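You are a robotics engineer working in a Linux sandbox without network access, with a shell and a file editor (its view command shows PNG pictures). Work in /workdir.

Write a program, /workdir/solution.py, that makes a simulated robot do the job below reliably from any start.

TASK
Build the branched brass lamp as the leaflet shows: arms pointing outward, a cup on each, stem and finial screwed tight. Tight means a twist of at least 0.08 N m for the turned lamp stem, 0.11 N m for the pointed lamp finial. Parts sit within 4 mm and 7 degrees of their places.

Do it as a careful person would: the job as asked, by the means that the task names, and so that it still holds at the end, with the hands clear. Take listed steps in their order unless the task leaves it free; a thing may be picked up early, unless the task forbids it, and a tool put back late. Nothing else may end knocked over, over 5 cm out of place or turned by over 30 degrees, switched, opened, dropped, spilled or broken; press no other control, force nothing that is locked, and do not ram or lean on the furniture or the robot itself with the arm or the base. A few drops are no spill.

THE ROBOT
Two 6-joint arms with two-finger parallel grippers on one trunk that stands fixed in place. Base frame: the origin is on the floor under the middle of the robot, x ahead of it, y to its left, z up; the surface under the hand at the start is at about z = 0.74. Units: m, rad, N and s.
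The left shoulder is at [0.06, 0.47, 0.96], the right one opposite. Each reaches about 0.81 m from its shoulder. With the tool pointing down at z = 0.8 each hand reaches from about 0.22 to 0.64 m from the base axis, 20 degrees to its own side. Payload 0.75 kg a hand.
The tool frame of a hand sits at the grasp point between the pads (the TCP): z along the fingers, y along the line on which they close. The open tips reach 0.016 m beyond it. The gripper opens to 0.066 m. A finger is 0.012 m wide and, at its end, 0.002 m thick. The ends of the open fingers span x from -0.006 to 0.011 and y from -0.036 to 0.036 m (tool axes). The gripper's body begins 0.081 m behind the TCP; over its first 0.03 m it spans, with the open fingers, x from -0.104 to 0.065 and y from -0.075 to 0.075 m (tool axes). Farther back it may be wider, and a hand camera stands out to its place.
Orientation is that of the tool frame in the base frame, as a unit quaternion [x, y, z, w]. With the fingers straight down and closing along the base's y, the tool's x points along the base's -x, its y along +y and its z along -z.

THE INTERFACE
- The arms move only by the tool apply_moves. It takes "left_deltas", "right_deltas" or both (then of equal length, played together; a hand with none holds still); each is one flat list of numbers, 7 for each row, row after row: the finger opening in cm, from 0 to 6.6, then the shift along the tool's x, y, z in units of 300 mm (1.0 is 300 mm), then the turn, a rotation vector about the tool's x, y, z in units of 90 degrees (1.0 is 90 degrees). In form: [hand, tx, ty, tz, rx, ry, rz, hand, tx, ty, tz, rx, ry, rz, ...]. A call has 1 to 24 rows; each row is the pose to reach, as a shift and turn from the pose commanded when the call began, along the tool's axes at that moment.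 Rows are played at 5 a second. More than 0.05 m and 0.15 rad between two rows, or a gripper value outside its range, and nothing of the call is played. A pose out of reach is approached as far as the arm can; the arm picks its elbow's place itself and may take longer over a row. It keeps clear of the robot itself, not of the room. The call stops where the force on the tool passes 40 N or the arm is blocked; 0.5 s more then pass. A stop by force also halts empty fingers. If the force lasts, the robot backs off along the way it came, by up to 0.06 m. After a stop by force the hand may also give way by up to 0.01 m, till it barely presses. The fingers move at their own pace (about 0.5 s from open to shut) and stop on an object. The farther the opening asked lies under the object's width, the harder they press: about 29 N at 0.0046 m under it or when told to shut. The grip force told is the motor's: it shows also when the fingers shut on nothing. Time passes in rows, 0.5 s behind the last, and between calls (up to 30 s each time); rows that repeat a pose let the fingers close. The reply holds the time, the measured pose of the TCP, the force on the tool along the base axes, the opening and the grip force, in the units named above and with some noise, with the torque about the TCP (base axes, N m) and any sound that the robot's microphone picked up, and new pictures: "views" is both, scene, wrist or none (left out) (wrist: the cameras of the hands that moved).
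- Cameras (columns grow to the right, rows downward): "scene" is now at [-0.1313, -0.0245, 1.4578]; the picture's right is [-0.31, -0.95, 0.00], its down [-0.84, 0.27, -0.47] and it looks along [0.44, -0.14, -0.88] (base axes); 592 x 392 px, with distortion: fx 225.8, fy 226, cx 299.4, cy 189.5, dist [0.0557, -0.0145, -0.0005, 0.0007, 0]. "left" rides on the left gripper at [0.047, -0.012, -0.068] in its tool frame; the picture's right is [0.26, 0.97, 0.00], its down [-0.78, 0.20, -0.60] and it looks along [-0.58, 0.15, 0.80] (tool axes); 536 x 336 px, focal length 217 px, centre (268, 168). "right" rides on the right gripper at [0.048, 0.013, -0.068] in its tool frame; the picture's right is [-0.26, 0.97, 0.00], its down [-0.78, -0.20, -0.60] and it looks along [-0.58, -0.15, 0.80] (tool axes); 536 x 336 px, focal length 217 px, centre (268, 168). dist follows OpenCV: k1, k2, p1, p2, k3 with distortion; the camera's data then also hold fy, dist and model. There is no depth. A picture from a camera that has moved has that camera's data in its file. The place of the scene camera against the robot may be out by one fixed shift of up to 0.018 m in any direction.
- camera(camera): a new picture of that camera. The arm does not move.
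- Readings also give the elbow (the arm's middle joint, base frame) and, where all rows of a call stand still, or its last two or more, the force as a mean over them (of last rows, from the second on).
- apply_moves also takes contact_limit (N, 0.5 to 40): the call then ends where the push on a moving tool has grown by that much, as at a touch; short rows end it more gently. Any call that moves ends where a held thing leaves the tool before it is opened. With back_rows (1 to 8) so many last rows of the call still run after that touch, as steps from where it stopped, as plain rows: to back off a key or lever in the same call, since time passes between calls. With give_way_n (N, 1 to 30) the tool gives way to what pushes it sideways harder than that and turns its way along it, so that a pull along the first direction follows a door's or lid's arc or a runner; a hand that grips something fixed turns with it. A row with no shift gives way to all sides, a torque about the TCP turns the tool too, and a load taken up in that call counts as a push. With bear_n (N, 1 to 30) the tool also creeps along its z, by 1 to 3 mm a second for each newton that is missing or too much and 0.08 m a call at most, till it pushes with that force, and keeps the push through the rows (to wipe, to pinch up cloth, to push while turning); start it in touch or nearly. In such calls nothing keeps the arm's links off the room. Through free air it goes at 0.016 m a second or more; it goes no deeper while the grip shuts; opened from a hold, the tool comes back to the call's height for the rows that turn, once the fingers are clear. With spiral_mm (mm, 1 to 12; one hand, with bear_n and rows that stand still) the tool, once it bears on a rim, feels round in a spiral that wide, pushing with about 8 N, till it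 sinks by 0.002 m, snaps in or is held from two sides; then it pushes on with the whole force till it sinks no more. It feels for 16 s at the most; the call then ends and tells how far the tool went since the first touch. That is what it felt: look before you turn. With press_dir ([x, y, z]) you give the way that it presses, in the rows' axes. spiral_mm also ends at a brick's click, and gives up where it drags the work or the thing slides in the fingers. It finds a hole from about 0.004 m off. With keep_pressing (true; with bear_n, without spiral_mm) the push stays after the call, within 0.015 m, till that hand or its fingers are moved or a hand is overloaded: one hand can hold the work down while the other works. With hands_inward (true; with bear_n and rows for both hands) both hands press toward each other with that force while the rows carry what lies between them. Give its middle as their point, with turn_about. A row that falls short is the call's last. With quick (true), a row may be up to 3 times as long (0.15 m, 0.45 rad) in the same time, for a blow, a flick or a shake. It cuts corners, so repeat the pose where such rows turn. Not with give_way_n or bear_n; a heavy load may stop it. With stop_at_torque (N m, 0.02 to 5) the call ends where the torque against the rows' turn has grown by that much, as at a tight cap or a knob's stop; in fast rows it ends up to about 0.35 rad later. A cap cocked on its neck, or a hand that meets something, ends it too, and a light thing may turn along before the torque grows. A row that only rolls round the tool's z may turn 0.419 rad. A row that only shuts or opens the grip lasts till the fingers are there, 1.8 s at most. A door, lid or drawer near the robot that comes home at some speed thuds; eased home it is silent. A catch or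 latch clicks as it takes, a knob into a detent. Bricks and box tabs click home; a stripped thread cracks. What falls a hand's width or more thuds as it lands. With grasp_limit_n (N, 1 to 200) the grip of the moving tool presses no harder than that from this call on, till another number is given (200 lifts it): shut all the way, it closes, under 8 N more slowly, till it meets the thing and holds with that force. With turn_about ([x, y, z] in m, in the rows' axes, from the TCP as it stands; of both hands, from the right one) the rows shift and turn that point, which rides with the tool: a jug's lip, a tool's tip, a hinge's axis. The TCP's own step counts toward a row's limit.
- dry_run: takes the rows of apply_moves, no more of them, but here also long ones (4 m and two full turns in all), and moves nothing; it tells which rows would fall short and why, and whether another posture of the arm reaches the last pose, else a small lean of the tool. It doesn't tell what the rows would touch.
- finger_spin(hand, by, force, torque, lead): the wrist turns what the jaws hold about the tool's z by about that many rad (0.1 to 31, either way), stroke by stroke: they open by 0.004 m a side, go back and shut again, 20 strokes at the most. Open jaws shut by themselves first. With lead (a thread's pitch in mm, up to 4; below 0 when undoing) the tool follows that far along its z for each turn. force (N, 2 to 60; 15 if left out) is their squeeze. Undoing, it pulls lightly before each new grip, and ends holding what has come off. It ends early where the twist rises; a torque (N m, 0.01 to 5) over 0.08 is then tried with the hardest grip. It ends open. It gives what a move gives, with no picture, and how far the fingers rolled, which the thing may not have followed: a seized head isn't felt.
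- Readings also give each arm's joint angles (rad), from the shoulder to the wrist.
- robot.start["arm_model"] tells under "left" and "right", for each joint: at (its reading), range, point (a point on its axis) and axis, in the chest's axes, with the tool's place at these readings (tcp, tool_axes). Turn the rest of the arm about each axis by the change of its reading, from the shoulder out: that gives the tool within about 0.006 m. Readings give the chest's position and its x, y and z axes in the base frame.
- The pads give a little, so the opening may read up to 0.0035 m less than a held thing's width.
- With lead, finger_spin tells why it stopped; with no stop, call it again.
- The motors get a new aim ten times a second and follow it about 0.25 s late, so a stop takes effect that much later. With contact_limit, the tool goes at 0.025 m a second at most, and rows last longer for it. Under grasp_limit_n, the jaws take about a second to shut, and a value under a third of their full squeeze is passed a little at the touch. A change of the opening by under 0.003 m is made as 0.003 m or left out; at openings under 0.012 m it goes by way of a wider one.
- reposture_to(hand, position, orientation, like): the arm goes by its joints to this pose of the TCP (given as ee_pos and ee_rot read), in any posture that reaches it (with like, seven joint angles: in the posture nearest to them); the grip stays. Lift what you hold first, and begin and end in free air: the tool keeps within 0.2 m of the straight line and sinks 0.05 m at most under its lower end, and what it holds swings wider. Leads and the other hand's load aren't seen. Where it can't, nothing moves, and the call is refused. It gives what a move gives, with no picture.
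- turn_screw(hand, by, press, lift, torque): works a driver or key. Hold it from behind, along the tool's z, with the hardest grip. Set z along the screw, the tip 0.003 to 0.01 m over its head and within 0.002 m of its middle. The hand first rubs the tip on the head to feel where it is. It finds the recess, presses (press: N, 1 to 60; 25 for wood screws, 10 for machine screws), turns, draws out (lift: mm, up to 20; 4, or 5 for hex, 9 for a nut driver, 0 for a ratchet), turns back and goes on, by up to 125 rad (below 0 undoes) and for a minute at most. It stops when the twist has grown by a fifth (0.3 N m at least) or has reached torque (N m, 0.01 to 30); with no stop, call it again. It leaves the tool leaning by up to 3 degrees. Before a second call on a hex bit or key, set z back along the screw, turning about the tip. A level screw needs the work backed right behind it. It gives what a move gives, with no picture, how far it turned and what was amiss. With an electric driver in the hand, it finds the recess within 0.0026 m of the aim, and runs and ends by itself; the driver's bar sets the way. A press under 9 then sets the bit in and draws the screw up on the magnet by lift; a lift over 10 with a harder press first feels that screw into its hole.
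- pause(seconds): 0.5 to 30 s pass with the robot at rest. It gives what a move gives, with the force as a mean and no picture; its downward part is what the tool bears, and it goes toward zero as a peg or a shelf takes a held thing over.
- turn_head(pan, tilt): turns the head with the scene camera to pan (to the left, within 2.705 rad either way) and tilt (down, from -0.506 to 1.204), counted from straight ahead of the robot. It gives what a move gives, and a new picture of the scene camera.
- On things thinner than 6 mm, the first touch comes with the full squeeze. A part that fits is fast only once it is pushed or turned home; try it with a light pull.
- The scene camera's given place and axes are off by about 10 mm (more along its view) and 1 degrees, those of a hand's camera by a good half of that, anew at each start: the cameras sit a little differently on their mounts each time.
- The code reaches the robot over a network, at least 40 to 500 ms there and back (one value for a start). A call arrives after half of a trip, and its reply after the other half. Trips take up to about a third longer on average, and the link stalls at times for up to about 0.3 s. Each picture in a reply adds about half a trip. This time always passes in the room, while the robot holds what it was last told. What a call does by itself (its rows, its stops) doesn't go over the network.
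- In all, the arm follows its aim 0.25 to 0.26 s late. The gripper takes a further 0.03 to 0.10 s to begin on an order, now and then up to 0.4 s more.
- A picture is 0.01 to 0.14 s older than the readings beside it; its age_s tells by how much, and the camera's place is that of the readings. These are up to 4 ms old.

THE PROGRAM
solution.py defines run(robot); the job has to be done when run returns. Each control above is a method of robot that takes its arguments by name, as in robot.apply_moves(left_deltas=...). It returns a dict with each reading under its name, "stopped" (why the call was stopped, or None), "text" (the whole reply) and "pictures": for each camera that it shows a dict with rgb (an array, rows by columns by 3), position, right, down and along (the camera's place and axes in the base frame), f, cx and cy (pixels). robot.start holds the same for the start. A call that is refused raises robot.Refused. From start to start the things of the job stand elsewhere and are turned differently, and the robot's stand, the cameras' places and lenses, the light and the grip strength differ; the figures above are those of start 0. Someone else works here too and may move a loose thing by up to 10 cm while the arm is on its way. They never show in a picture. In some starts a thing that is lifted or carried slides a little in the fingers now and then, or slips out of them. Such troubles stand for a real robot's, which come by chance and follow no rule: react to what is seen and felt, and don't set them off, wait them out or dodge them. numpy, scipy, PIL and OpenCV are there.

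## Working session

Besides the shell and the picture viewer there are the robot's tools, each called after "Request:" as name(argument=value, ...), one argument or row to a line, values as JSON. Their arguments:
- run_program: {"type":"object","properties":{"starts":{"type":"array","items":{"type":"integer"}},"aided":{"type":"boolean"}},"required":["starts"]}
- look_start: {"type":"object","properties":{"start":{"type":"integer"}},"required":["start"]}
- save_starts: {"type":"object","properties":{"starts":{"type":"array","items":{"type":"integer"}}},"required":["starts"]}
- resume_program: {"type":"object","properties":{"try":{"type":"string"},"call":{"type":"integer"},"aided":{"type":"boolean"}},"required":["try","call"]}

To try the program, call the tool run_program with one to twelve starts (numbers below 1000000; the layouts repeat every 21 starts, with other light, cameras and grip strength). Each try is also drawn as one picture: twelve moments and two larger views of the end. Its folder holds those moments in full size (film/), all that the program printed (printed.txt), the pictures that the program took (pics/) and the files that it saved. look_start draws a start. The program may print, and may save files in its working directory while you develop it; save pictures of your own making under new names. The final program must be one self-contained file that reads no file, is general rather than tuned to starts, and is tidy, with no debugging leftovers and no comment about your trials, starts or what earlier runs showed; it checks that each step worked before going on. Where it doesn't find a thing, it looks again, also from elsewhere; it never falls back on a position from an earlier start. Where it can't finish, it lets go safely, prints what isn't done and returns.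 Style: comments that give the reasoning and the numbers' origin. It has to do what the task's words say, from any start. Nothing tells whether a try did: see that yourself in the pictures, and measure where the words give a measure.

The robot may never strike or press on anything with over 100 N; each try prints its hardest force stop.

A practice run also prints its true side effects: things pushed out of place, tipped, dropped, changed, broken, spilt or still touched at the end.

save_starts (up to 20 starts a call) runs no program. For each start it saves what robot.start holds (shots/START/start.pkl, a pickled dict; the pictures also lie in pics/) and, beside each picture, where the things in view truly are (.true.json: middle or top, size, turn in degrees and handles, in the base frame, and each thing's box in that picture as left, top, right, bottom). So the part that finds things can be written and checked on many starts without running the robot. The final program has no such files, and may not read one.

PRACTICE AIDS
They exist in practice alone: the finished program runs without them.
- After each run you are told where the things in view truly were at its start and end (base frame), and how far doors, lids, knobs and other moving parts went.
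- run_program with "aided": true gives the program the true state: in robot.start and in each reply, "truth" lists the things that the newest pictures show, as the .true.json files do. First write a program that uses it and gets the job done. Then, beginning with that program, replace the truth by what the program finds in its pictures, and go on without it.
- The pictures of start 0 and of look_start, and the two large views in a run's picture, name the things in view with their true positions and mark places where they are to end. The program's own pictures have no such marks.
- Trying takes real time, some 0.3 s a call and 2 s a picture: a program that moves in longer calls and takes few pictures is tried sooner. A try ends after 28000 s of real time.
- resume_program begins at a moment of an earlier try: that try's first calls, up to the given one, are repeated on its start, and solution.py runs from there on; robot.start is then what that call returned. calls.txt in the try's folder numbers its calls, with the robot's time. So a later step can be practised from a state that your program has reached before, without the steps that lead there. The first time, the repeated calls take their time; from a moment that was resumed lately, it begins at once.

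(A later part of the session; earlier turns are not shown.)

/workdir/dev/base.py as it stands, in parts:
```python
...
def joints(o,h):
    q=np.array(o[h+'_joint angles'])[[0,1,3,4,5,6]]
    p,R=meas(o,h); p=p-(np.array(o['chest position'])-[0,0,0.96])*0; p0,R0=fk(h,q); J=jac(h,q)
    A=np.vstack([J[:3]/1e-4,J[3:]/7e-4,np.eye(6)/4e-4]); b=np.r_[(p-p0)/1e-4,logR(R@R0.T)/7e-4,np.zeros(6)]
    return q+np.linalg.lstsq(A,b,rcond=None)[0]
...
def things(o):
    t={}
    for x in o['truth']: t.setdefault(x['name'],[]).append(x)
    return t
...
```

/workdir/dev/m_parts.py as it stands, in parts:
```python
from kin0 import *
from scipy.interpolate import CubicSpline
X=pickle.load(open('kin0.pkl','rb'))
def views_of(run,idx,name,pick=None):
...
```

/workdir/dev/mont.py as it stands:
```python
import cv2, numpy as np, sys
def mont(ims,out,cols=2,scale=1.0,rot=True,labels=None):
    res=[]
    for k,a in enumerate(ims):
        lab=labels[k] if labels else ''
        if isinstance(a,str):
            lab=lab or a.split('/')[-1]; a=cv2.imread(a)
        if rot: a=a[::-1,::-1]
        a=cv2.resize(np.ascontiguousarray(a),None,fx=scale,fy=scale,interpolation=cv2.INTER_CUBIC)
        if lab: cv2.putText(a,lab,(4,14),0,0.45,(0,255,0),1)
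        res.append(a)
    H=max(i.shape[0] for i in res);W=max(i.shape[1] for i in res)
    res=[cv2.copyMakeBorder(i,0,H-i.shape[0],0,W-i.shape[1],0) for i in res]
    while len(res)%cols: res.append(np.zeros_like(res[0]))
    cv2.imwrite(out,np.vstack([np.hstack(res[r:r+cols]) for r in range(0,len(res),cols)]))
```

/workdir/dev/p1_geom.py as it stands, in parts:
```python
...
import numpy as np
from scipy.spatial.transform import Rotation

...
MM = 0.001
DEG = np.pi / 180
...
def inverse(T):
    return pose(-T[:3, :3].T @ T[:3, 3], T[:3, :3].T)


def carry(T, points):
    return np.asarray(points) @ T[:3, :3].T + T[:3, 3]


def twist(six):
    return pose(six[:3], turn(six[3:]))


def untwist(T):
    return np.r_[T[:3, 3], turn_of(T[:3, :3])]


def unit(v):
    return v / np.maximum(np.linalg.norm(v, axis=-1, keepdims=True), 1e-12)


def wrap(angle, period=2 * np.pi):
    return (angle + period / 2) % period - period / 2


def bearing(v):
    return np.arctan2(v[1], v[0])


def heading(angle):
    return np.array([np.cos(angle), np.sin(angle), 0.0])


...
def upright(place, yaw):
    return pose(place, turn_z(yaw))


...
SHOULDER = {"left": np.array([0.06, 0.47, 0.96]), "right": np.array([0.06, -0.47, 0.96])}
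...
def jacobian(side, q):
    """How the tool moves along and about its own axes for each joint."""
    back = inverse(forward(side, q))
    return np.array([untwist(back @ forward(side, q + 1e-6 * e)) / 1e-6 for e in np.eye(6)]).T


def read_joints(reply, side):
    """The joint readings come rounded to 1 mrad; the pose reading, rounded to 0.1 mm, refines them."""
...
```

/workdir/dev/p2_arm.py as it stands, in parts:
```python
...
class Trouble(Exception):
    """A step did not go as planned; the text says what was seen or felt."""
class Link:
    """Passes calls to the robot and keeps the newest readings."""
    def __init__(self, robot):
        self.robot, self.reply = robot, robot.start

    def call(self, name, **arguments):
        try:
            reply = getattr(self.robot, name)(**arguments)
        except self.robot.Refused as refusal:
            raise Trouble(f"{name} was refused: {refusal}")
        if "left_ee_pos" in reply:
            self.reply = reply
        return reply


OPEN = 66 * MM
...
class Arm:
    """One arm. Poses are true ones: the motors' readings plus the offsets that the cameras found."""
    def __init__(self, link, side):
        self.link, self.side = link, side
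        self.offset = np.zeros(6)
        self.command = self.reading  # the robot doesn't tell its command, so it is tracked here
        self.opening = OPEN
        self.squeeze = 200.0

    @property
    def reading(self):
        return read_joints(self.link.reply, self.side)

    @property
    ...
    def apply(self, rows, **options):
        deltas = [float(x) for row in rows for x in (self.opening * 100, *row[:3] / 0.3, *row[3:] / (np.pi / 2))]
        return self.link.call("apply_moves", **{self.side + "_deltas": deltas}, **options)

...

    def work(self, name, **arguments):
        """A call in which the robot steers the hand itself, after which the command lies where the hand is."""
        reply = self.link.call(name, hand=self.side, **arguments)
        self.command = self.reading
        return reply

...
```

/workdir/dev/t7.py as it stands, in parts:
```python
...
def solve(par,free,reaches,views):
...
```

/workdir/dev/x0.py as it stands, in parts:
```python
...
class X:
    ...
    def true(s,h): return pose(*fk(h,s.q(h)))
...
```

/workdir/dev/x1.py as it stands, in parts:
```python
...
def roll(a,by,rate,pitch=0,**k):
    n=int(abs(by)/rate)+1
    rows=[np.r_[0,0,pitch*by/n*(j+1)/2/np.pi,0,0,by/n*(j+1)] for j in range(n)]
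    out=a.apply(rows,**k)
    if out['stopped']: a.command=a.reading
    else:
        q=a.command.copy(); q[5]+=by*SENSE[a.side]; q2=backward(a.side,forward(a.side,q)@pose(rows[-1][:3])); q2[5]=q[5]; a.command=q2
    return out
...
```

View /workdir/view/a.png

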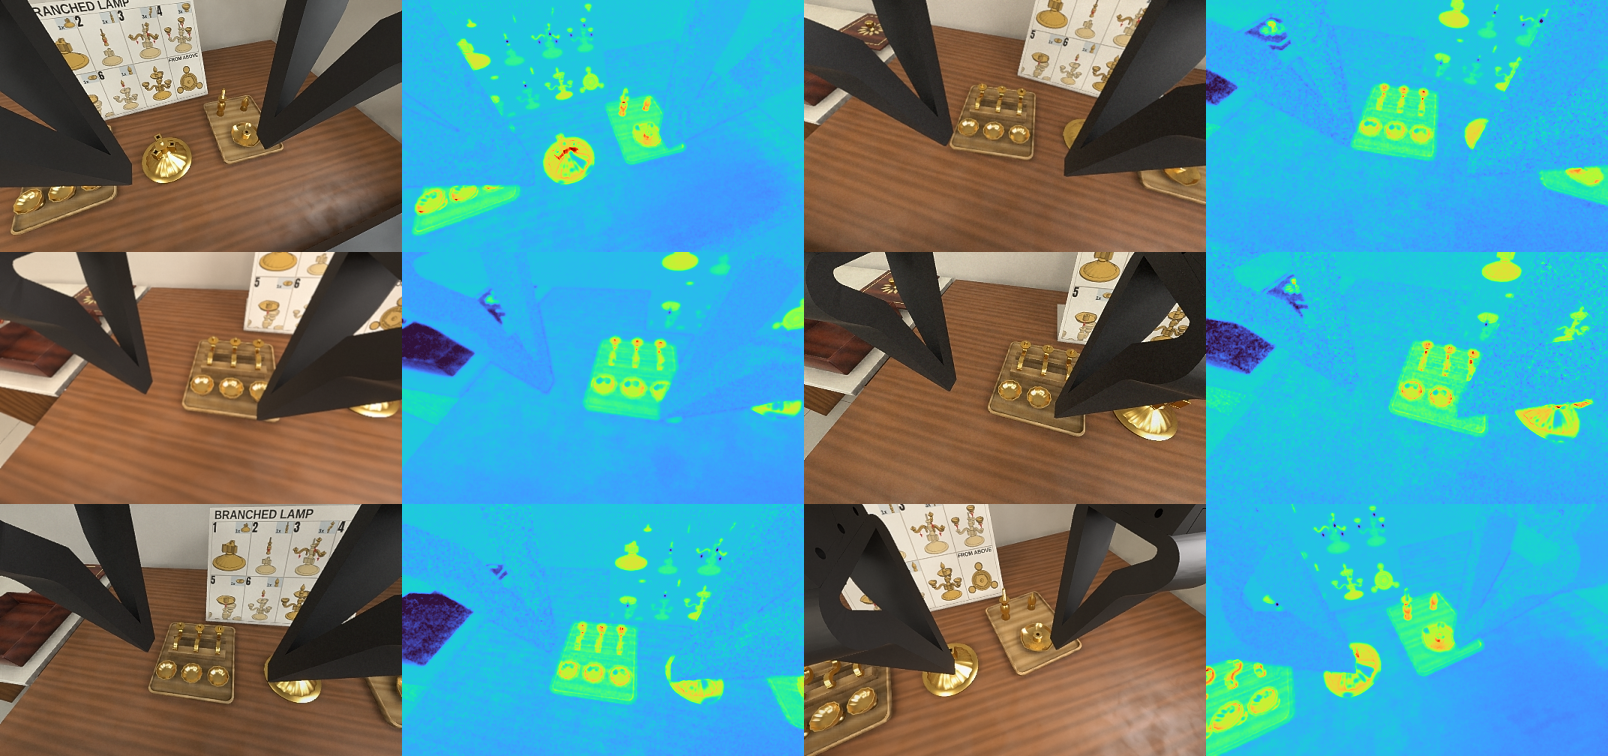

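```bash
cd /workdir/dev && cat > p3_shape.py <<'E'


# ----------------------------------------------------------------------------
# Shapes: stacks of rings. All sizes are in mm, measured in close pictures of the things.
# ----------------------------------------------------------------------------

def turned(profile, corners=40, at=(0, 0), phase=0.0):
    """Rings round an upright axis, one for each (radius, height) of the profile."""
    r, z = np.array(profile, float).T[:, :, None]
    a = phase + np.arange(corners) * 2 * np.pi / corners
    return np.stack([at[0] + r * np.cos(a), at[1] + r * np.sin(a), z + 0 * a], -1)


def squared(profile, at=(0, 0), phase=0.0):
    return turned(np.array(profile) * [2**0.5, 1], 4, at, phase + np.pi / 4)


def block(*levels):
    """One rectangular ring for each (x from, x to, y from, y to, height)."""
    return np.array([[(x0, y0, z), (x1, y0, z), (x1, y1, z), (x0, y1, z)] for x0, x1, y0, y1, z in levels], float)


class Shape:
    """A solid of stacked rings, each stack closed at both ends. `plain` stacks hide things but draw no edges.
    `period` is the turn about z after which it looks the same (0: round); `tint` is its colour."""

    def __init__(self, *stacks, plain=(), period=2 * np.pi, tint="brass"):
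        self.period, self.tint = period, tint
        self.stacks = [rings * MM for rings in (*stacks, *plain)]
        faces, edges, sides = [], [], []
        for number, rings in enumerate(self.stacks):
            rings = np.array([rings[0] * 0 + rings[0].mean(0), *rings, rings[-1] * 0 + rings[-1].mean(0)])
            following = np.roll(rings, -1, 1)
            quads = np.stack([rings[:-1], following[:-1], following[1:], rings[1:]], 2)
            index = sum(map(len, faces)) + np.arange(quads[..., 0, 0].size).reshape(quads.shape[:2])
            faces.append(quads.reshape(-1, 4, 3))
            if number < len(stacks):
                edges += [quads[:, :, 1:3].reshape(-1, 2, 3), quads[1:, :, :2].reshape(-1, 2, 3)]
                sides += [np.c_[index.ravel(), np.roll(index, -1, 1).ravel()], np.c_[index[:-1].ravel(), index[1:].ravel()]]
        self.faces, self.edges, self.sides = map(np.concatenate, (faces, edges, sides))
        area = np.cross(self.faces[:, 2] - self.faces[:, 0], self.faces[:, 3] - self.faces[:, 1]) / 2
        self.normals = unit(area)
        self.creased = self.normals[self.sides].prod(1).sum(1) < np.cos(50 * DEG)

        # Points spread evenly over the surface stand for the solid where clearances are judged.
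        size = np.linalg.norm(area, axis=1)
        chance = np.random.default_rng(0)
        a, b, c, d = self.faces[chance.choice(len(size), 600, p=size / size.sum())].transpose(1, 0, 2)
        u, v = chance.random((2, 600, 1))
        self.cloud = (a + (b - a) * u) * (1 - v) + (d + (c - d) * u) * v
        self.low, self.high = self.faces.min((0, 1)), self.faces.max((0, 1))
        self.middle = (self.low + self.high) / 2
        self.radius = np.linalg.norm(self.faces - self.middle, axis=2).max()

    def facing(self, eye):
        return ((eye - self.faces[:, 0]) * self.normals).sum(1) > 0

    def contour(self, eye, spacing):
        """Points `spacing` rad apart on the silhouette and on the creases that face the eye:
        their places, the edges' directions, the ways out of the solid, and which are silhouette."""
        front = self.facing(eye)[self.sides]
        rim = front[:, 0] != front[:, 1]
        drawn = np.flatnonzero(rim | (self.creased & front.all(1)))
        a, b = self.edges[drawn].transpose(1, 0, 2)
        length = np.linalg.norm(unit(a - eye) - unit(b - eye), axis=1)
        end = np.cumsum(length)
        at = np.arange(spacing / 2, length.sum(), spacing)
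        k = np.searchsorted(end, at)
        points = b[k] + (a - b)[k] * ((end[k] - at) / length[k])[:, None]
        return points, (b - a)[k], self.normals[self.sides[drawn[k]]].sum(1), rim[drawn[k]]

    def hides(self, eye, points):
        """Which points lie over 1.2 mm behind one of the faces."""
        rays, far = unit(points - eye), np.linalg.norm(points - eye, axis=1) - 1.2 * MM
        hidden = np.linalg.norm(np.cross(rays, self.middle - eye), axis=1) < self.radius
        if hidden.any():
            quads = self.faces[self.facing(eye)] - eye
            a, b, c = np.concatenate([quads[:, :3], quads[:, [0, 2, 3]]]).transpose(1, 0, 2)
            walls = np.cross(b, a), np.cross(c, b), np.cross(a, c)
            volume = (walls[0] * c).sum(1)
            u, v, w = (rays[hidden] @ wall.T for wall in walls)
            inside = (u > 0) & (v > 0) & (w > 0) & (volume > 1e-14)
            hidden[hidden] = (inside & ((u + v + w) * far[hidden, None] > volume)).any(1)
        return hidden


TABLE = 0.74
TRAY_FLOOR = 5 * MM
SOCKET_RADIUS = 22 * MM
HUB_TOP = 76 * MM
PIN = np.array([64, 0, 20]) * MM  # where a cup sits on an arm
SHOULDER_HEIGHT = 67 * MM  # of the stem, where the dish sits
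DISH_HEIGHT = 22 * MM


def foot_shape():
    sockets = [squared([(7.55, 52), (7.55, 75.8), (4.2, 75.8), (4.2, 56)], SOCKET_RADIUS / MM * heading(a), a)
               for a in np.arange(3) * 120 * DEG]
    return Shape(turned([(64, 0), (64, 5)], 60), turned([(14.5, 54), (14.5, 76)]),
                 turned([(3.85, 70), (3.85, 86), (2.85, 87)], 20), *sockets,
                 plain=[turned([(50, 4), (28, 24), (10, 42), (10, 55)], 20)], period=120 * DEG)


def arm_shape():
    """The origin is on the tenon's axis under the collar, and x points to the pin."""
    line = np.array([(-0.2, 4), (6, 11.75), (15, 14.15), (25, 11.65), (35, 3.95), (48, -0.45), (58.4, 2.15), (64.2, 9), (64, 14)])
    way = np.r_[0, np.cumsum(np.linalg.norm(np.diff(line, axis=0), axis=1))]
    curve, at = CubicSpline(way, line), np.linspace(0, way[-1], 22)
    (x, z), (dx, dz) = curve(at).T, unit(curve(at, 1)).T
    section = np.array([(4.85, 4.15), (4.25, 4.75), (-4.25, 4.75), (-4.85, 4.15)])
    bar = np.stack([np.c_[x + out * dz, y + 0 * x, z - out * dx] for out, y in np.r_[section, -section]], 1)
    return Shape(bar, squared([(3, -19), (3.9, -18), (3.9, 0), (5.7, 0), (5.7, 8)]),
                 turned([(5, 12.5), (13, 17), (13, 20), (3.8, 20), (3.8, 29), (2.8, 30)], 32, (64, 0)))


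def dish_shape():
    rings = turned([(12, 0), (34.9, 4.8), (40, 13.8), (38, 13.8), (34.2, 7.2), (10.7, 3.8), (10.7, 21.3), (10, 22),
                    (4.3, 22), (4.3, 8)], 60)
    spouts = np.exp(-(wrap(np.arange(60) * 5 * 2 * np.pi / 60) / 0.96) ** 2)
    rings[2:4, :, :2] *= 1 + 3 / 40 * spouts[:, None]
    return Shape(rings, period=72 * DEG)


def tray_shape(half_width, *rails):
    """220 long, with a wall 4 thick and 12 high, and corners of radius 14."""
    a = np.add.outer(np.arange(4), np.linspace(0, 1, 5)).ravel() * np.pi / 2
    corners = np.repeat([(1, 1), (-1, 1), (-1, -1), (1, -1)], 5, 0) * [110 - 14, half_width - 14]
    rings = [np.c_[corners + (14 - inset) * np.c_[np.cos(a), np.sin(a)], z + 0 * a]
             for inset, z in ((0.5, 0), (0, 12), (3.8, 12), (4.3, 5))]
    rails = [block((x0, x1, -75, 75, 5), (x0, x1, -75, 75, top)) for x0, x1, top in rails]
    return Shape(np.array(rings), *rails, tint="wood")


def fingers_shape(width):
    """The two fingertips in the tool frame; farther back the fingers only hide things."""
    def both(*levels):
        half = width / MM / 2
        return [block(*[(x0, x1, *sorted([side * (half + y0), side * (half + y1)]), z) for x0, x1, y0, y1, z in levels])
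                for side in (1, -1)]
    tips = both((-14.5, 16, 3.4, 16.9, -20), (-2.2, 7.8, 0, 1.8, 15.8))
    return Shape(*tips, plain=both((-30, 26, 6, 36, -62), (-27, 22, 4, 22, -40), (-14.5, 16, 3.4, 16.9, -20)), tint="dark")


FOOT, ARM, DISH = foot_shape(), arm_shape(), dish_shape()
STEM = Shape(turned([(12.3, 0), (12.4, 3), (6.9, 18.1), (12.25, 25.9), (12.5, 40.6), (12.2, 44.7), (6.9, 51.6), (7.4, 58.4),
                     (12.3, 64), (12.5, 67), (3.85, 67), (3.85, 99), (2.85, 100)]), period=0)
FINIAL = Shape(turned([(11.3, 0), (11.3, 3.1), (6.1, 16.25), (11.3, 20.9), (11.5, 32.7), (5.9, 43), (0.9, 54)]), period=0)
CUP = Shape(turned([(13.2, 0), (13.3, 2.5), (9.7, 7.85), (10.8, 11.7), (21.3, 18.1), (24.3, 30), (22.5, 30), (20.5, 23),
                    (16, 17), (8, 13)]), period=0)
ARM_TRAY = tray_shape(100, (-7, 15, 27), (46, 58, 22))
STEM_TRAY = tray_shape(85)
E
cat > p4_see.py <<'E'


# ----------------------------------------------------------------------------
# Fitting shapes to a hand camera's picture
# ----------------------------------------------------------------------------

class Picture:
    """A picture, prepared for finding edges. `free` marks what the fingers don't cover."""

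    def __init__(self, shot):
        self.focal, self.centre = shot["f"], np.array([shot["cx"], shot["cy"]]) - 0.5
        self.soft = cv2.GaussianBlur(shot["rgb"].astype(np.float32), (0, 0), 0.7)
        self.free = np.ones(self.soft.shape[:2], bool)
        # Ratios of colours hardly change with the light. Yellowness reads about 0.05 on the table,
        # 0.25 on the trays and 0.5 or more on brass; the fingers are dark and not reddish.
        red, green, blue = np.log(self.soft + 12).transpose(2, 0, 1)
        yellow, light = 2 * green - red - blue, self.soft.mean(2)
        self.features = np.stack([np.sqrt(light + 4) / 8, 1.2 * yellow, 0.6 * (blue - red)], -1)
        self.tints = {"brass": np.clip((yellow - 0.2) / 0.3, 0, 1), "wood": np.clip((yellow - 0.1) / 0.12, 0, 1),
                      "dark": np.clip((0.45 - red + blue) / 0.2, 0, 1) * np.clip((140 - light) / 40, 0, 1)}
        # How strongly an edge runs in each of 8 directions, once sharp and once spread for coarse searches.
        dx, dy = (cv2.Sobel(self.features, cv2.CV_32F, *order) / 8 for order in ((1, 0), (0, 1)))
        across = [np.linalg.norm(dx * float(np.cos(a)) + dy * float(np.sin(a)), axis=2) for a in np.arange(8) * np.pi / 8]
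        ridges = [np.clip((across[k] - across[k - 4] - 0.008) / 0.04, 0, 1) for k in range(8)]
        self.ridges = [np.array([cv2.GaussianBlur(cv2.dilate(r, np.ones((wide, wide))), (0, 0), blur) for r in ridges])
                       for wide, blur in ((1, 0.8), (3, 2.0))]

    def project(self, points):
        return points[..., :2] / np.maximum(points[..., 2:], 4 * MM) * self.focal + self.centre

    def cells(self, pixels):
        """Row and column of each pixel, and whether it is in the picture and not covered."""
        rows, columns = self.free.shape
        u, v = np.moveaxis(np.rint(pixels).astype(int), -1, 0)
        cell = np.clip(v, 0, rows - 1), np.clip(u, 0, columns - 1)
        return cell, (u > 2) & (u < columns - 3) & (v > 2) & (v < rows - 3) & self.free[cell]

    def covered(self, shapes, margin):
        """The pixels that these (shape, pose in the camera's frame) cover."""
        mask = np.zeros(self.free.shape, np.uint8)
        for shape, T in shapes:
            for rings in shape.stacks:
                points = carry(T, rings.reshape(-1, 3))
                if points[:, 2].max() > 10 * MM:
                    cv2.fillConvexPoly(mask, cv2.convexHull(np.rint(self.project(points)).astype(np.int32)), 1)
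        return cv2.dilate(mask, np.ones((2 * margin + 1,) * 2)) > 0

    def seek(self, pixels, normals, reach):
        """How far along its normal the best edge lies from each pixel, and how clear that edge is (0 to 1)."""
        steps = np.arange(-reach - 2, reach + 2.1, 0.5)
        beside = np.array([-1, 0, 1])[:, None] * (normals[:, ::-1] * [1, -1])[:, None, None]
        grid = (pixels[:, None, None] + steps[:, None, None] * normals[:, None, None] + beside).astype(np.float32)

        def change(image):
            values = cv2.remap(image, grid.reshape(len(grid), -1, 2), None, cv2.INTER_LINEAR, borderMode=cv2.BORDER_REPLICATE)
            values = values.reshape(*grid.shape[:3], 3).mean(2)
            return values[:, 2:] - values[:, :-2]

        steps, each = steps[1:-1], np.arange(len(pixels))
        slope = np.linalg.norm(change(self.features), axis=2)
        peaks = (slope[:, 3:-3] >= slope[:, 2:-4]) & (slope[:, 3:-3] > slope[:, 4:-2])
        merit = np.minimum(slope[:, 3:-3], 0.15) * peaks * np.exp(-0.5 * (steps[3:-3] / (0.6 * reach)) ** 2)
        k = merit.argmax(1) + 3
        clear = np.clip((slope[each, k] - 0.02) / 0.06, 0, 1) * (merit.max(1) > 0)
        # Logarithms pull an edge toward its dark side, so its exact place is taken from the plain colours.
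        near = change(self.soft)[each[:, None], k[:, None] + np.arange(-3, 4)]
        near = (near * unit(near[:, 3:4])).sum(2)
        j = near[:, 1:-1].argmax(1) + 1
        a, b, c = near[each, j - 1], near[each, j], near[each, j + 1]
        return steps[k + j - 3] + np.clip(0.25 * (a - c) / np.minimum(a - 2 * b + c, -1e-9), -0.5, 0.5), clear


class Outline:
    """The edge points of a shape at pose T in the camera's frame that neither it nor the others hide."""

    def __init__(self, picture, shape, T, others):
        points, along, outward, rim = shape.contour(inverse(T)[:3, 3], 3 / picture.focal)
        seen = picture.cells(picture.project(carry(T, points)))[1] & (carry(T, points)[:, 2] > 20 * MM)
        if shape.tint == "dark":
            seen &= rim & (points[:, 2] > -19 * MM)
        for other, U in ((shape, T), *others):
            seen[seen] = ~other.hides(inverse(U)[:3, 3], carry(inverse(U) @ T, points[seen]))
        self.picture, self.shape, self.T = picture, shape, T
        self.points, self.rim = points[seen], rim[seen]
        ahead = carry(T, self.points)
        plane = np.cross(ahead, along[seen] @ T[:3, :3].T)
        plane *= np.where((plane @ T[:3, :3] * outward[seen]).sum(1) < 0, -1, 1)[:, None]
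        plane /= np.linalg.norm(plane[:, :2], axis=1, keepdims=True) + 1e-15
        self.pixels, self.normals = picture.project(ahead), plane[:, :2]
        # By how many pixels each point crosses its edge for a shift and turn of the shape in its own frame.
        pull = plane @ T[:3, :3] * picture.focal / ahead[:, 2:]
        self.slopes = np.c_[pull, np.cross(self.points, pull) * [1, 1, shape.period > 0]]

    def scores(self, twists, coarse):
        """How well the outline, moved by each twist, lies on edges with the shape's colour on their inner side."""
        some = slice(None, None, len(self.points) // 130 + 1)
        points, normals, picture = self.points[some], self.normals[some], self.picture
        turns = twists[:, None, 3:] * [1, 1, self.shape.period > 0]
        pixels = picture.project(carry(self.T, points + twists[:, None, :3] + np.cross(turns, points)))
        cell, free = picture.cells(pixels)
        direction = np.rint(np.arctan2(normals[:, 1], normals[:, 0]) / np.pi * 8).astype(int) % 8
        inner, outer = (picture.tints[self.shape.tint][picture.cells(pixels + side * (2 + 2 * coarse) * normals)[0]]
                        for side in (-1, 1))
        return ((picture.ridges[int(coarse)][(direction, *cell)] + (inner - outer) * self.rim[some]) * free).mean(1)


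class Fit:
    """Where a shape is in a picture, given a guess T with covariance `doubt` (in the shape's frame).
    `match` is the share of its outline that lies on edges; `weight` and `pull` are the curvature and
    slope of the misfit at the found pose."""

    def __init__(self, picture, shape, T, doubt, others=()):
        self.T, self.match, self.count = T, 0.0, 0
        line = Outline(picture, shape, T, others)
        if len(line.points) < 20:
            return
        self.T = T @ twist(self.search(line, doubt))
        prior = np.linalg.inv(4 * doubt + 1e-9 * np.eye(6))
        for reach in (4, 3, 2, 2):
            line = Outline(picture, shape, self.T, others)
            if len(line.points) < 20:
                return
            gaps, clear = picture.seek(line.pixels, line.normals, reach)
            # Blur and glare swell or shrink a whole silhouette by some 0.3 pixels: a seventh unknown.
            slopes, step = np.c_[line.slopes, line.rim], np.zeros(7)
            known = np.pad(prior, (0, 1)) + np.diag([0] * 6 + [1 / 0.3**2])
            astray = np.r_[prior @ untwist(inverse(T) @ self.T), 0]
            for _ in range(5):
                trust = clear / (1 + ((gaps - slopes @ step) / (0.3 * reach)) ** 2)
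                # Neighbouring points err alike, so an outline counts as 60 points of 0.7 pixels at most.
                trust *= min(1, 60 / (trust.sum() + 1e-9)) / 0.7**2
                weight, pull = slopes.T * trust @ slopes, slopes.T * trust @ gaps
                step = np.linalg.solve(weight + known, pull - astray)
            self.T = self.T @ twist(step[:6])
        swell = weight[:6, 6] / (weight[6, 6] + known[6, 6])
        self.weight = weight[:6, :6] - np.outer(swell, weight[6, :6])
        self.pull = pull[:6] - swell * pull[6] - self.weight @ step[:6]
        self.match = np.mean(clear * (abs(gaps - slopes @ step) < 1))
        self.count = len(line.points)

    @staticmethod
    def search(line, doubt):
        """Tries twists drawn from the doubt, then ever closer round the best ones."""
        values, axes = np.linalg.eigh(doubt)
        spread = axes * np.sqrt(np.maximum(values, 0))
        pixels = np.sqrt(np.mean(np.sum((line.slopes @ spread) ** 2, 1)))
        chance, best, scale = np.random.default_rng(0), np.zeros((1, 6)), 1.3
        while pixels * scale > 0.6:
            tried = np.r_[best, best[np.arange(1200) % len(best)] + scale * chance.normal(size=(1200, 6))]
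            merit = line.scores(tried @ spread.T, pixels * scale > 3) - 0.004 * (tried**2).sum(1)
            best, scale = tried[np.argsort(-merit)[:10]], scale * 0.45
        return spread @ best[0]


def likely_poses(picture, shape, poses, others, count):
    """Of many poses in the camera's frame, a few different ones at which the shape covers most of its
    own colour, leaving out the pixels that other things account for."""
    tint = picture.tints[shape.tint] * ~picture.covered([o for o in others if o[0].tint == shape.tint], 1)
    cell, free = picture.cells(picture.project(shape.cloud[:40] @ poses[:, :3, :3].transpose(0, 2, 1) + poses[:, None, :3, 3]))
    merit = (tint[cell] * free).sum(1) / (free.sum(1) + 6)
    marks = shape.cloud[:6] @ poses[:, :3, :3].transpose(0, 2, 1) + poses[:, None, :3, 3]
    chosen = []
    while len(chosen) < count and merit.max() > 0.3:
        chosen.append(merit.argmax())
        merit[np.linalg.norm(marks - marks[chosen[-1]], axis=2).max(1) < 0.3 * shape.radius] = 0
    return poses[chosen]


# ----------------------------------------------------------------------------
# What is known of the scene: one Kalman filter over the arms' errors and the things' poses
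# ----------------------------------------------------------------------------

def adjoint(T):
    """Carries a small shift and turn from T's frame to its parent's."""
    R = T[:3, :3]
    return np.block([[R, np.cross(T[:3, 3], R.T).T], [np.zeros((3, 3)), R]])


def spread(level, height, tilt, yaw):
    """The covariance of a pose along the room's axes, from deviations in mm and degrees."""
    return np.diag(np.r_[np.array([level, level, height]) * MM, np.array([tilt, tilt, yaw]) * DEG] ** 2)


def along_own_axes(T, doubt):
    axes = np.kron(np.eye(2), T[:3, :3])
    return axes.T @ doubt @ axes


class Thing:
    """It rests in the room (parent None), on another thing or in a hand; `local` is its pose there."""

    def __init__(self, name, shape):
        self.name, self.shape = name, shape
        self.parent = self.local = self.slots = None

    @property
    def pose(self):
        return self.local if self.parent is None else self.parent.pose @ self.local

    @property
    def place(self):
        return self.pose[:3, 3]


JOINT_DOUBT = np.array([2, 1.5, 1.5, 3.5, 2.5, 3.5]) * DEG  # fixed offsets; the tool is told to be 2 to 6 degrees off
FLEX_DOUBT = np.array([0.1, 0.12, 0.12, 0.25, 0.25, 0.25]) * DEG  # what changes with posture and load
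MOUNT_DOUBT = np.r_[np.array([3.5, 3.5, 7]) * MM, np.full(3, 0.4 * DEG)]  # a camera on its hand
MATCHED = 0.42  # a thing that is there matches 0.5 to 0.9 of its outline, bare wood under 0.3


class Scene:
    """For each arm the state holds joint offsets, flex and the camera's mount; for each thing, its pose."""

    def __init__(self, arms, things):
        self.arms, self.things = arms, things
        blocks = np.arange(18 * len(arms) + 6 * len(things)).reshape(-1, 6)
        self.doubt = np.zeros((blocks.size,) * 2)
        for arm, slots in zip(arms, blocks.reshape(-1, 3, 6)):
            arm.slots = slots
            self.doubt[slots.ravel(), slots.ravel()] = np.r_[JOINT_DOUBT, FLEX_DOUBT, MOUNT_DOUBT] ** 2
        for thing, slots in zip(things, blocks[3 * len(arms):]):
            thing.slots = slots

    def put(self, thing, parent, T, doubt):
        """Forgets where the thing was, and takes it to be at T (in the room) with this doubt."""
        thing.parent, thing.local = parent, T if parent is None else inverse(parent.pose) @ T
        self.doubt[thing.slots] = self.doubt[:, thing.slots] = 0
        self.loosen(thing, doubt)

    def loosen(self, thing, doubt):
        self.doubt[np.ix_(thing.slots, thing.slots)] += along_own_axes(thing.pose, doubt)

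    def sway(self, node):
        """How a hand or thing moves in the room when the state changes."""
        if isinstance(node, Arm):
            moves = np.zeros((6, len(self.doubt)))
            moves[:, node.slots[0]] = moves[:, node.slots[1]] = adjoint(node.pose) @ jacobian(node.side, node.reading + node.offset)
            return moves
        moves = np.zeros((6, len(self.doubt))) if node.parent is None else self.sway(node.parent)
        moves[:, node.slots] += adjoint(node.pose)
        return moves

    def expected(self, arm, node):
        """The pose in this arm's camera, and how it moves in its own frame when the state changes."""
        camera, moves = arm.pose @ arm.mount, self.sway(node) - self.sway(arm)
        moves[:, arm.slots[2]] -= adjoint(camera)
        return inverse(camera) @ node.pose, adjoint(inverse(node.pose)) @ moves

    def shift(self, change):
        for arm in self.arms:
            offset, flex, mount = change[arm.slots]
            arm.offset, arm.flex, arm.mount = arm.offset + offset + flex, arm.flex + flex, arm.mount @ twist(mount)
        for thing in self.known():
            thing.local = thing.local @ twist(change[thing.slots])

    def learn(self, arm, node, fit):
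        """Takes a fit into the state. First errors are large, so the step is linearised three times."""
        total = np.zeros(len(self.doubt))
        for _ in range(3):
            T, moves = self.expected(arm, node)
            gain = self.doubt @ moves.T @ np.linalg.inv(np.eye(6) + fit.weight @ moves @ self.doubt @ moves.T)
            wanted = gain @ (fit.weight @ (untwist(inverse(T) @ fit.T) + moves @ total) + fit.pull)
            self.shift(wanted - total)
            total = wanted
        self.doubt = self.doubt - gain @ fit.weight @ moves @ self.doubt
        self.doubt = (self.doubt + self.doubt.T) / 2

    def known(self):
        return [thing for thing in self.things if thing.local is not None]

    def around(self, arm, but=None):
        back = inverse(arm.pose @ arm.mount)
        return [(thing.shape, back @ thing.pose) for thing in self.known() if thing is not but]

    def picture(self, arm, calibrate=False):
        """A new picture. With `calibrate`, the open fingers in it tell how the camera sits on the hand."""
        picture = Picture(arm.snap())
        # Flex found in one posture says ever less about others: it fades over about a radian of travel.
        kept, slots = np.exp(-np.linalg.norm(arm.reading - arm.last_seen)), arm.slots[1]
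        arm.last_seen, arm.offset, arm.flex = arm.reading, arm.offset - (1 - kept) * arm.flex, kept * arm.flex
        self.doubt[slots] *= kept
        self.doubt[:, slots] *= kept
        self.doubt[slots, slots] += (1 - kept**2) * FLEX_DOUBT**2
        fingers = fingers_shape(arm.width)
        if calibrate:
            T, moves = self.expected(arm, arm)
            fit = Fit(picture, fingers, T, moves @ self.doubt @ moves.T)
            if fit.match < MATCHED:
                raise Trouble(f"the {arm.side} camera doesn't make out its fingers")
            self.learn(arm, arm, fit)
        picture.free = ~picture.covered([(fingers, inverse(arm.mount))], 4)
        return picture

    def check(self, arm, picture, thing):
        """Whether the picture shows the thing about where it is believed to be; if so, learns from it."""
        T, moves = self.expected(arm, thing)
        doubt = moves @ self.doubt @ moves.T
        fit = Fit(picture, thing.shape, T, doubt + spread(0.5, 0.5, 0.3, 0.3), self.around(arm, thing))
        if fit.match < MATCHED:
            return False
        step = untwist(inverse(T) @ fit.T)
        if step @ np.linalg.solve(doubt + spread(0.5, 0.5, 0.3, 0.3), step) > 6**2:
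            return False
        self.learn(arm, thing, fit)
        return True

    def hunt(self, arm, picture, thing, poses, doubt):
        """Looks for the thing near all these poses in the room; if it is found, it is put there."""
        camera, others = arm.pose @ arm.mount, self.around(arm, thing)
        best = None
        for T in likely_poses(picture, thing.shape, inverse(camera) @ poses, others, 12):
            moves = adjoint(inverse(camera @ T)) @ self.sway(arm)
            # The room's plane is unsure by the arm's errors, but its place along the plane has been searched.
            arms_part = along_own_axes(inverse(camera @ T), moves @ self.doubt @ moves.T)
            arms_part = np.diag(np.diag(arms_part) * [0, 0, 1, 1, 1, 0])
            fit = Fit(picture, thing.shape, T, along_own_axes(camera @ T, spread(5, 0, 0, 7) + doubt + arms_part), others)
            fit.merit = fit.match * fit.count / (fit.count + 20)
            if fit.match > MATCHED and (best is None or fit.merit > best[0].merit):
                best = fit, camera @ T
        if best:
            self.put(thing, None, best[1], spread(50, 0, 0, 30) + doubt)
            self.learn(arm, thing, best[0])
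        return best is not None
E
python3 - <<'E'
s=open('/workdir/dev/p1_geom.py').read()
s=s.replace("from scipy.spatial.transform","from scipy.interpolate import CubicSpline\nfrom scipy.spatial.transform")
open('/workdir/dev/p1_geom.py','w').write(s)
s=open('/workdir/dev/p2_arm.py').read()
s=s.replace('''        self.offset = np.zeros(6)
        self.command = self.reading  # the robot doesn't tell its command, so it is tracked here
        self.opening = OPEN
        self.squeeze = 200.0

    @property
    def reading(self):
        return read_joints(self.link.reply, self.side)
''','''        self.offset, self.flex = np.zeros(6), np.zeros(6)  # the flex is part of the offset
        self.command = self.last_seen = self.reading  # the robot doesn't tell its command, so it is tracked here
        self.opening = OPEN
        self.squeeze = 200.0
        shot = link.reply["pictures"][side]
        axes = Rotation.from_matrix(np.transpose([shot["right"], shot["down"], shot["along"]])).as_matrix()
        self.mount = inverse(self.pose) @ pose(shot["position"], axes)

    @property
    def reading(self):
        return self.link.joints[self.side]
''')
s=s.replace('''        self.robot, self.reply = robot, robot.start

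''','''        self.robot = robot
        self.note(robot.start)

    def note(self, reply):
        self.reply, self.joints = reply, {side: read_joints(reply, side) for side in SHOULDER}

''').replace("            self.reply = reply\n        return reply","            self.note(reply)\n        return reply")
s=s.replace('''    def work(self''','''    def snap(self):
        """A picture with its readings; the still row lets the arm stop creeping first."""
        return self.apply([np.zeros(6)], views="wrist")["pictures"][self.side]

    def work(self''')
open('/workdir/dev/p2_arm.py','w').write(s)
E
cat > lib.py <<'E'
import pickle,sys,time,glob,json
from mont import mont
exec(''.join(open(f'/workdir/dev/{p}.py').read() for p in('p1_geom','p2_arm','p3_shape','p4_see')))
np.set_printoptions(precision=2,suppress=True,linewidth=170)
def draw(picture,items,size=None,pad=12,mask=True,scale=1.0):
    im=np.clip(picture.soft[...,::-1],0,255).astype(np.uint8); uv=[];col=[]
    for k,(shape,T) in enumerate(items):
        o=Outline(picture,shape,T,[it for j,it in enumerate(items) if j!=k]); uv.append(o.pixels); col+=[(255,255,0) if r else (255,0,128) for r in o.rim]
    uv=np.concatenate(uv); lo=np.zeros(2,int)
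    if mask: im[(cv2.dilate(picture.free.astype(np.uint8),np.ones((3,3)))>0)&~picture.free]=(0,255,0)
    if size and len(uv):
        lo=np.maximum(uv.min(0).astype(int)-pad,0); hi=uv.max(0).astype(int)+pad; im=im[lo[1]:hi[1],lo[0]:hi[0]]; scale=size/max(im.shape[:2])
    im=cv2.resize(np.ascontiguousarray(im),None,fx=scale,fy=scale,interpolation=cv2.INTER_CUBIC)
    for p,c in zip(uv,col):
        q=np.rint((p-lo+0.5)*scale-0.5).astype(int); cv2.circle(im,(q[0],q[1]),1 if scale>1.3 else 0,c,-1)
    return im
def grid(xs,ys,yaws,rest):
    x,y,a=[g.ravel() for g in np.meshgrid(xs,ys,yaws)]
    T=np.tile(np.eye(4),(len(x),1,1)); T[:,0,3],T[:,1,3]=x,y; T[:,0,0]=T[:,1,1]=np.cos(a); T[:,1,0]=np.sin(a); T[:,0,1]=-np.sin(a)
    return T@rest
class FakeRobot:
    def __init__(s,start): s.start=start
E
cat > t17.py <<'E'
from lib import *
ims=[]
for i in range(20):
    st=pickle.load(open(f'/workdir/shots/{i}/start.pkl','rb')); link=Link(FakeRobot(st)); arms=[Arm(link,h) for h in('left','right')]
    foot,at,stt=Thing('foot',FOOT),Thing('at',ARM_TRAY),Thing('st',STEM_TRAY); sc=Scene(arms,[foot,at,stt]); t0=time.time(); out=f'{i:2d}'
    for a,tray,ys in((arms[1],stt,np.arange(-.6,-.1,.01)),(arms[0],at,np.arange(-.12,.4,.01))):
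        a.snap=lambda a=a:st['pictures'][a.side]; N=a.mount
        try: pic=sc.picture(a,True)
        except Trouble as e: out+=' '+str(e); continue
        out+=f' {a.side[0]} {untwist(inverse(N)@a.mount)[:3]*1e3}'
        ok=sc.hunt(a,pic,tray,grid(np.arange(.38,.66,.01),ys,np.arange(-40,41,8)*DEG,pose([0,0,TABLE])),spread(0,.3,.2,0))
        out+=f' tray {tray.place[:2]*1e3 if ok else None}'
        if foot.local is None: ok=sc.hunt(a,pic,foot,grid(np.arange(.3,.66,.008),np.arange(-.4,.2,.008),np.arange(8)*15*DEG,pose([0,0,TABLE])),spread(0,.3,.2,0))
        else: ok=sc.check(a,pic,foot)
        out+=f' foot {ok}'
        if i in(0,3,7,11,17,18): 
            ims.append(draw(pic,sc.around(a)))
    d=json.load(open(sorted(glob.glob(f'/workdir/shots/{i}/pics/*scene*.true.json'))[0])); t=[t for t in d if 'foot' in t['name']][0]
    if foot.local is not None: out+=f" err {(foot.place-t['centre'])[:2]*1e3} {wrap(bearing(foot.pose[:3,0])/DEG-t['yaw']-90,120):.0f}"
    print(out,f'{time.time()-t0:.1f}s')
mont(ims,'/workdir/view/a.png',3,1)
E
python3 t17.py
```

```text
Traceback (most recent call last):
  File "/workdir/dev/t17.py", line 18, in <module>
    d=json.load(open(sorted(glob.glob(f'/workdir/shots/{i}/pics/*scene*.true.json'))[0])); t=[t for t in d if 'foot' in t['name']][0]
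                                                                                                                        ~^^^^^^^^
TypeError: string indices must be integers, not 'str'
```

```bash
cd /workdir/dev && sed -i "s/t=\[t for t in d if/t=[t for t in d['things'] if/" t17.py && python3 t17.py
```

```text
 0 r [-0.62  0.33 13.91] tray [ 506.49 -241.21] foot True l [-2.78 -6.35 -6.61] tray [481.16 178.85] foot True err [5.46 6.15] 2 2.5s
 1 r [-1.58  0.67  6.48] tray [ 487.   -426.48] foot True l [  9.69   1.3  -14.45] tray [470.17  14.01] foot True err [-10.31  -1.14] 1 2.6s
 2 r [-6.09  2.06 -8.46] tray None foot False l [-4.07 -1.44  2.94] tray [524.81 248.2 ] foot True err [  18.34 -205.96] 28 1.5s
 3 r [ 5.7  -2.9  -1.68] tray [ 540.93 -251.3 ] foot False l [-0.19 -0.35  2.55] tray [534.76 196.18] foot True err [3.59 2.88] -37 2.9s
 4 r [ 1.8  -3.4  -2.14] tray [ 478.98 -423.21] foot True l [ 2.14 -0.91 11.68] tray [471.88  66.46] foot True err [-8.15 -1.6 ] 2 2.6s
 5 r [ 2.03 -2.26  1.82] tray [ 491.67 -451.4 ] foot True l [ 1.62 -7.92  2.57] tray [490.27 -19.03] foot True err [ 4.61 -4.3 ] -1 2.5s
 6 r [1.47 1.12 3.73] tray [ 475.37 -381.52] foot True l [-1.34  1.42 -1.19] tray [458.95  83.  ] foot True err [-16.33   6.12] 1 2.4s
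 7 r [-1.59 -3.18  6.02] tray [ 520.45 -359.45] foot True l [-0.3  -2.18 -3.43] tray [505.42 146.51] foot False err [-16.25   4.63] 1 2.5s
 8 r [ 0.5  -0.78  6.79] tray [ 526.45 -265.42] foot True l [-0.29  1.16  8.29] tray [527.54 164.85] foot True err [1.76 8.57] -2 2.5s
 9 r [-0.45  3.6  -8.69] tray [ 526.49 -242.58] foot True l [ 2.12 -5.62 -0.37] tray [524.82 226.03] foot True err [-3.83  1.08] 1 2.4s
10 r [-3.91  0.1  -6.29] tray [ 708.35 -417.66] foot True l [ 1.42 -3.9  -7.  ] tray [531.14  95.94] foot False err [97.58 -3.97] 20 2.6s
11 r [ 4.38 -0.05 -2.86] tray [ 531.81 -318.59] foot True l [-1.62 -1.7  -8.14] tray [527.1  175.69] foot True err [-8.6  -4.77] -0 2.7s
12 r [ 2.26 -2.86 -0.62] tray [ 536.63 -235.06] foot True l [  2.2   -3.97 -13.72] tray [521.34 217.83] foot True err [-7.29 -1.43] -0 2.8s
13 r [ 6.02 -4.21 -0.42] tray [ 511.62 -402.67] foot True l [ 3.88 -7.63  7.98] tray [523.41  59.84] foot True err [-23.15   7.91] -44 2.8s
14 r [-2.75 -4.59  2.52] tray [ 533.64 -253.26] foot True l [ 6.55 -3.8  -2.06] tray [510.23 215.06] foot True err [-12.67  -0.31] 1 2.8s
15 r [-1.28  2.35  7.37] tray [ 508.46 -180.99] foot False l [-1.15  2.27 -0.19] tray [524.45 231.39] foot False 1.8s
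16 r [ 2.61  4.29 -1.57] tray [ 497.46 -370.94] foot True l [ 2.04 -3.1  -8.89] tray [452.15  52.17] foot False err [-10.65   3.35] 2 2.7s
17 r [-0.16 -7.37  2.73] tray [ 490.19 -273.2 ] foot True l [3.28 0.82 3.44] tray [467.75 240.82] foot True err [-7.01  3.62] 3 2.6s
18 r [  0.14   1.04 -11.15] tray [ 538.83 -375.52] foot True l [-4.84 -8.6  11.7 ] tray None foot False err [-14.27   5.77] 26 1.6s
19 r [ 1.46 -1.55  1.15] tray [ 541.94 -369.97] foot True l [-4.8   2.38  6.95] tray [496.15  54.72] foot False err [58.08 27.56] -3 2.4s
```

View /workdir/view/a.png

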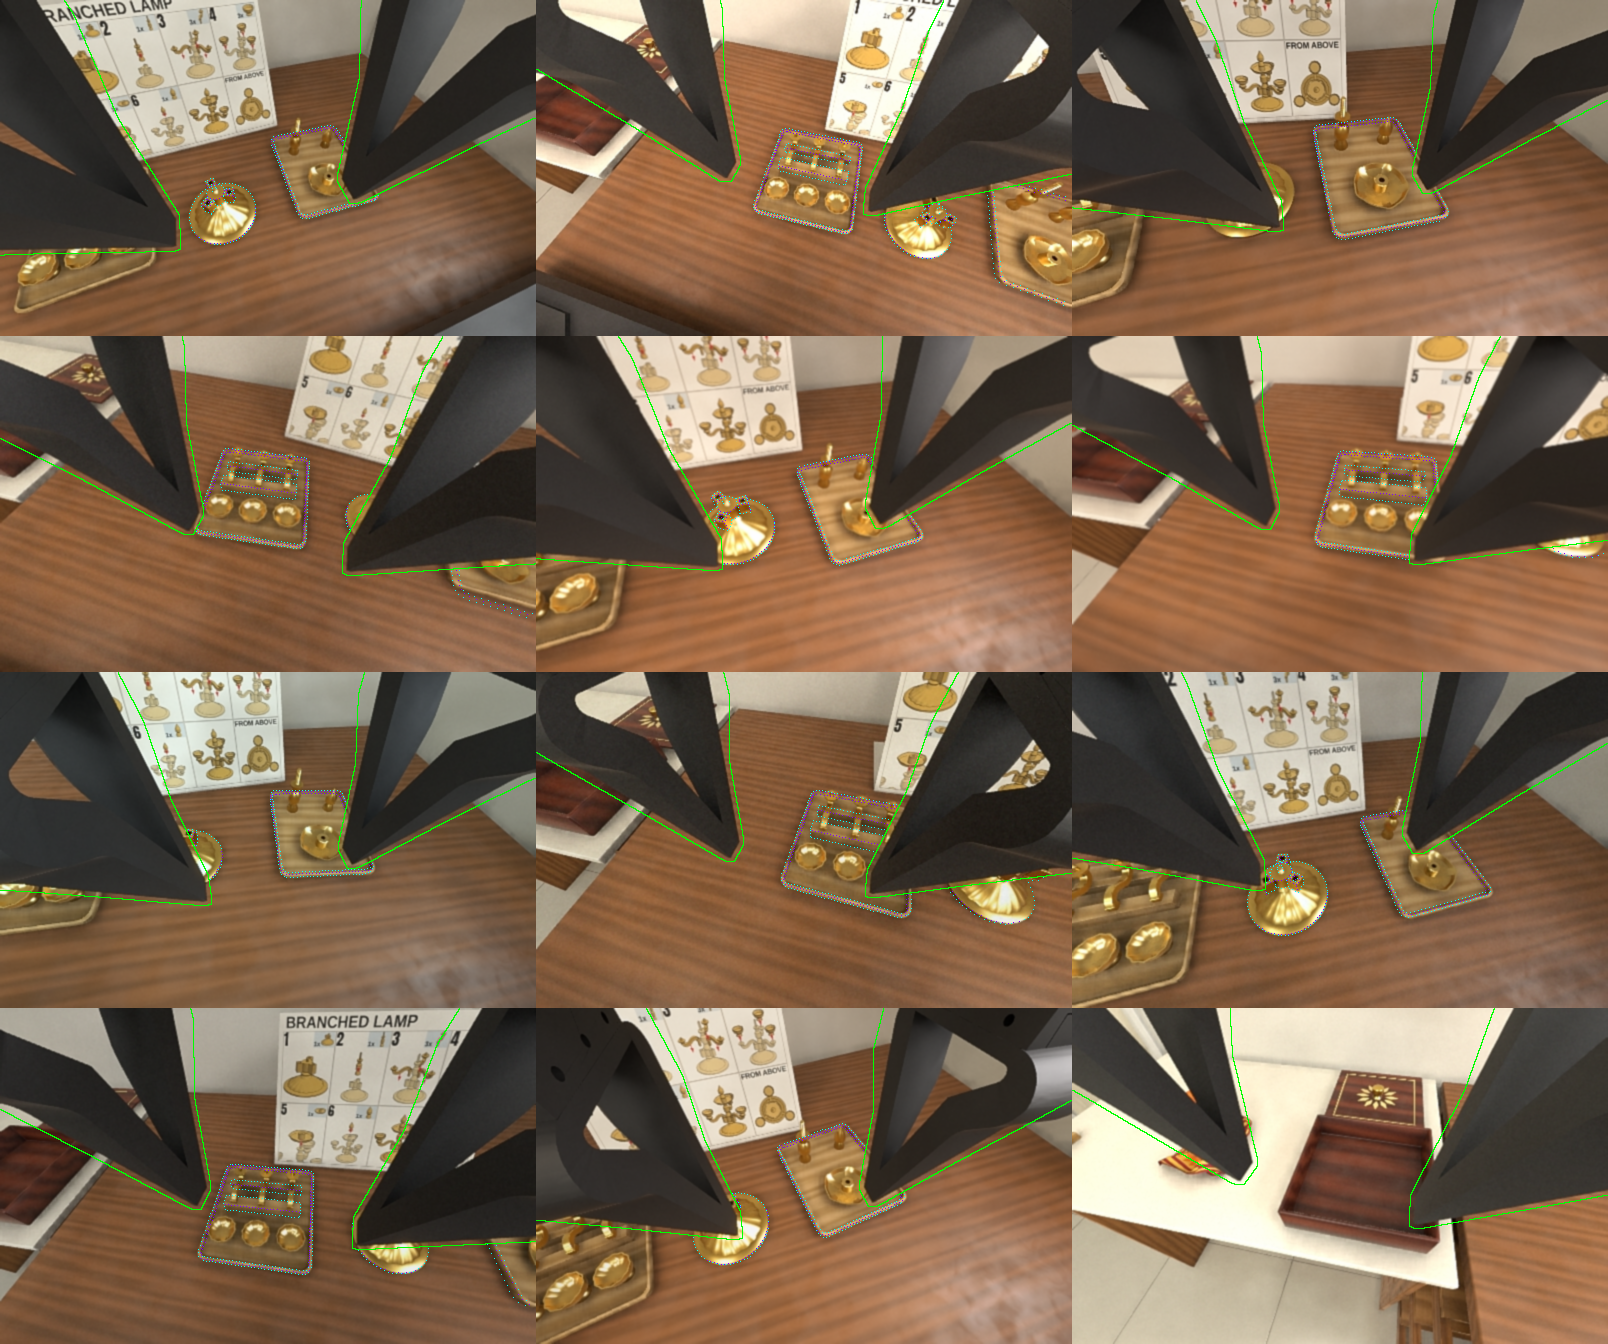

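```bash
cd /workdir/dev && cat > t18.py <<'E'
from lib import *
for i in range(20):
    st=pickle.load(open(f'/workdir/shots/{i}/start.pkl','rb')); th={}
    for f in glob.glob(f'/workdir/shots/{i}/pics/*.true.json'):
        for t in json.load(open(f))['things']: th[t['name']]=t
    s=f"{i:2d} L{np.array(st['left_ee_pos'])} R{np.array(st['right_ee_pos'])} "
    lf=th.get('branched lamp leaflet')
    if lf:
        T=upright(lf['centre'],(lf['yaw']+90)*DEG); s+=f"leaf y {lf['centre'][1]-th['brass lamp foot']['centre'][1]:+.2f} yaw {lf['yaw']+90:3.0f} gaps"
        for n,hw in(('lamp arm tray',.1),('lamp stem tray',.085)):
            if n in th:
                U=upright(th[n]['centre'],(th[n]['yaw']+90)*DEG); P=carry(inverse(T)@U,[[.11,y,0] for y in np.linspace(-hw,hw,9)]); P=P[abs(P[:,1])<.23]
                s+=f" {(-.0965-P[:,0].max())*1e3:.0f}" if len(P) else ' -'
    print(s,[n for n in th if 'lamp' not in n])
E
python3 t18.py
```

```text
 0 L[0.31 0.17 1.09] R[ 0.28 -0.07  1.08]  []
 1 L[0.35 0.05 1.01] R[ 0.34 -0.24  1.09]  []
 2 L[0.31 0.17 1.09] R[ 0.28 -0.62  1.05]  []
 3 L[0.32 0.14 1.03] R[ 0.39 -0.15  0.96] leaf y +0.01 yaw  -7 gaps 67 26 []
 4 L[0.35 0.07 0.96] R[ 0.35 -0.23  1.01] leaf y +0.02 yaw   4 gaps 24 44 []
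 5 L[0.35 0.06 0.96] R[ 0.43 -0.4   1.07] leaf y -0.01 yaw   3 gaps 50 60 []
 6 L[0.28 0.09 1.06] R[ 0.35 -0.23  1.03] leaf y +0.03 yaw  -4 gaps 51 31 []
 7 L[0.32 0.14 0.99] R[ 0.37 -0.2   1.02]  []
 8 L[0.26 0.12 1.09] R[ 0.33 -0.13  0.99]  []
 9 L[0.32 0.16 1.06] R[ 0.27 -0.09  1.08]  []
10 L[0.33 0.12 1.05] R[ 0.32 -0.16  1.03]  []
11 L[0.36 0.22 1.  ] R[ 0.32 -0.15  1.  ]  []
12 L[0.36 0.2  1.04] R[ 0.34 -0.08  1.  ]  []
13 L[0.4  0.1  0.96] R[ 0.39 -0.26  1.01] leaf y -0.04 yaw  -5 gaps 76 36 []
14 L[0.38 0.18 1.01] R[ 0.34 -0.09  1.02]  []
15 L[0.31 0.17 1.07] R[ 0.28 -0.63  1.14]  []
16 L[0.34 0.07 1.03] R[ 0.38 -0.23  1.03] leaf y -0.04 yaw   7 gaps 41 59 []
17 L[0.31 0.16 1.07] R[ 0.35 -0.06  1.02] leaf y +0.02 yaw   1 gaps 23 29 []
18 L[0.36 0.67 1.04] R[ 0.37 -0.28  1.01]  ['rosewood cloth box']
19 L[0.34 0.1  1.02] R[ 0.26 -0.13  1.08]  []
```

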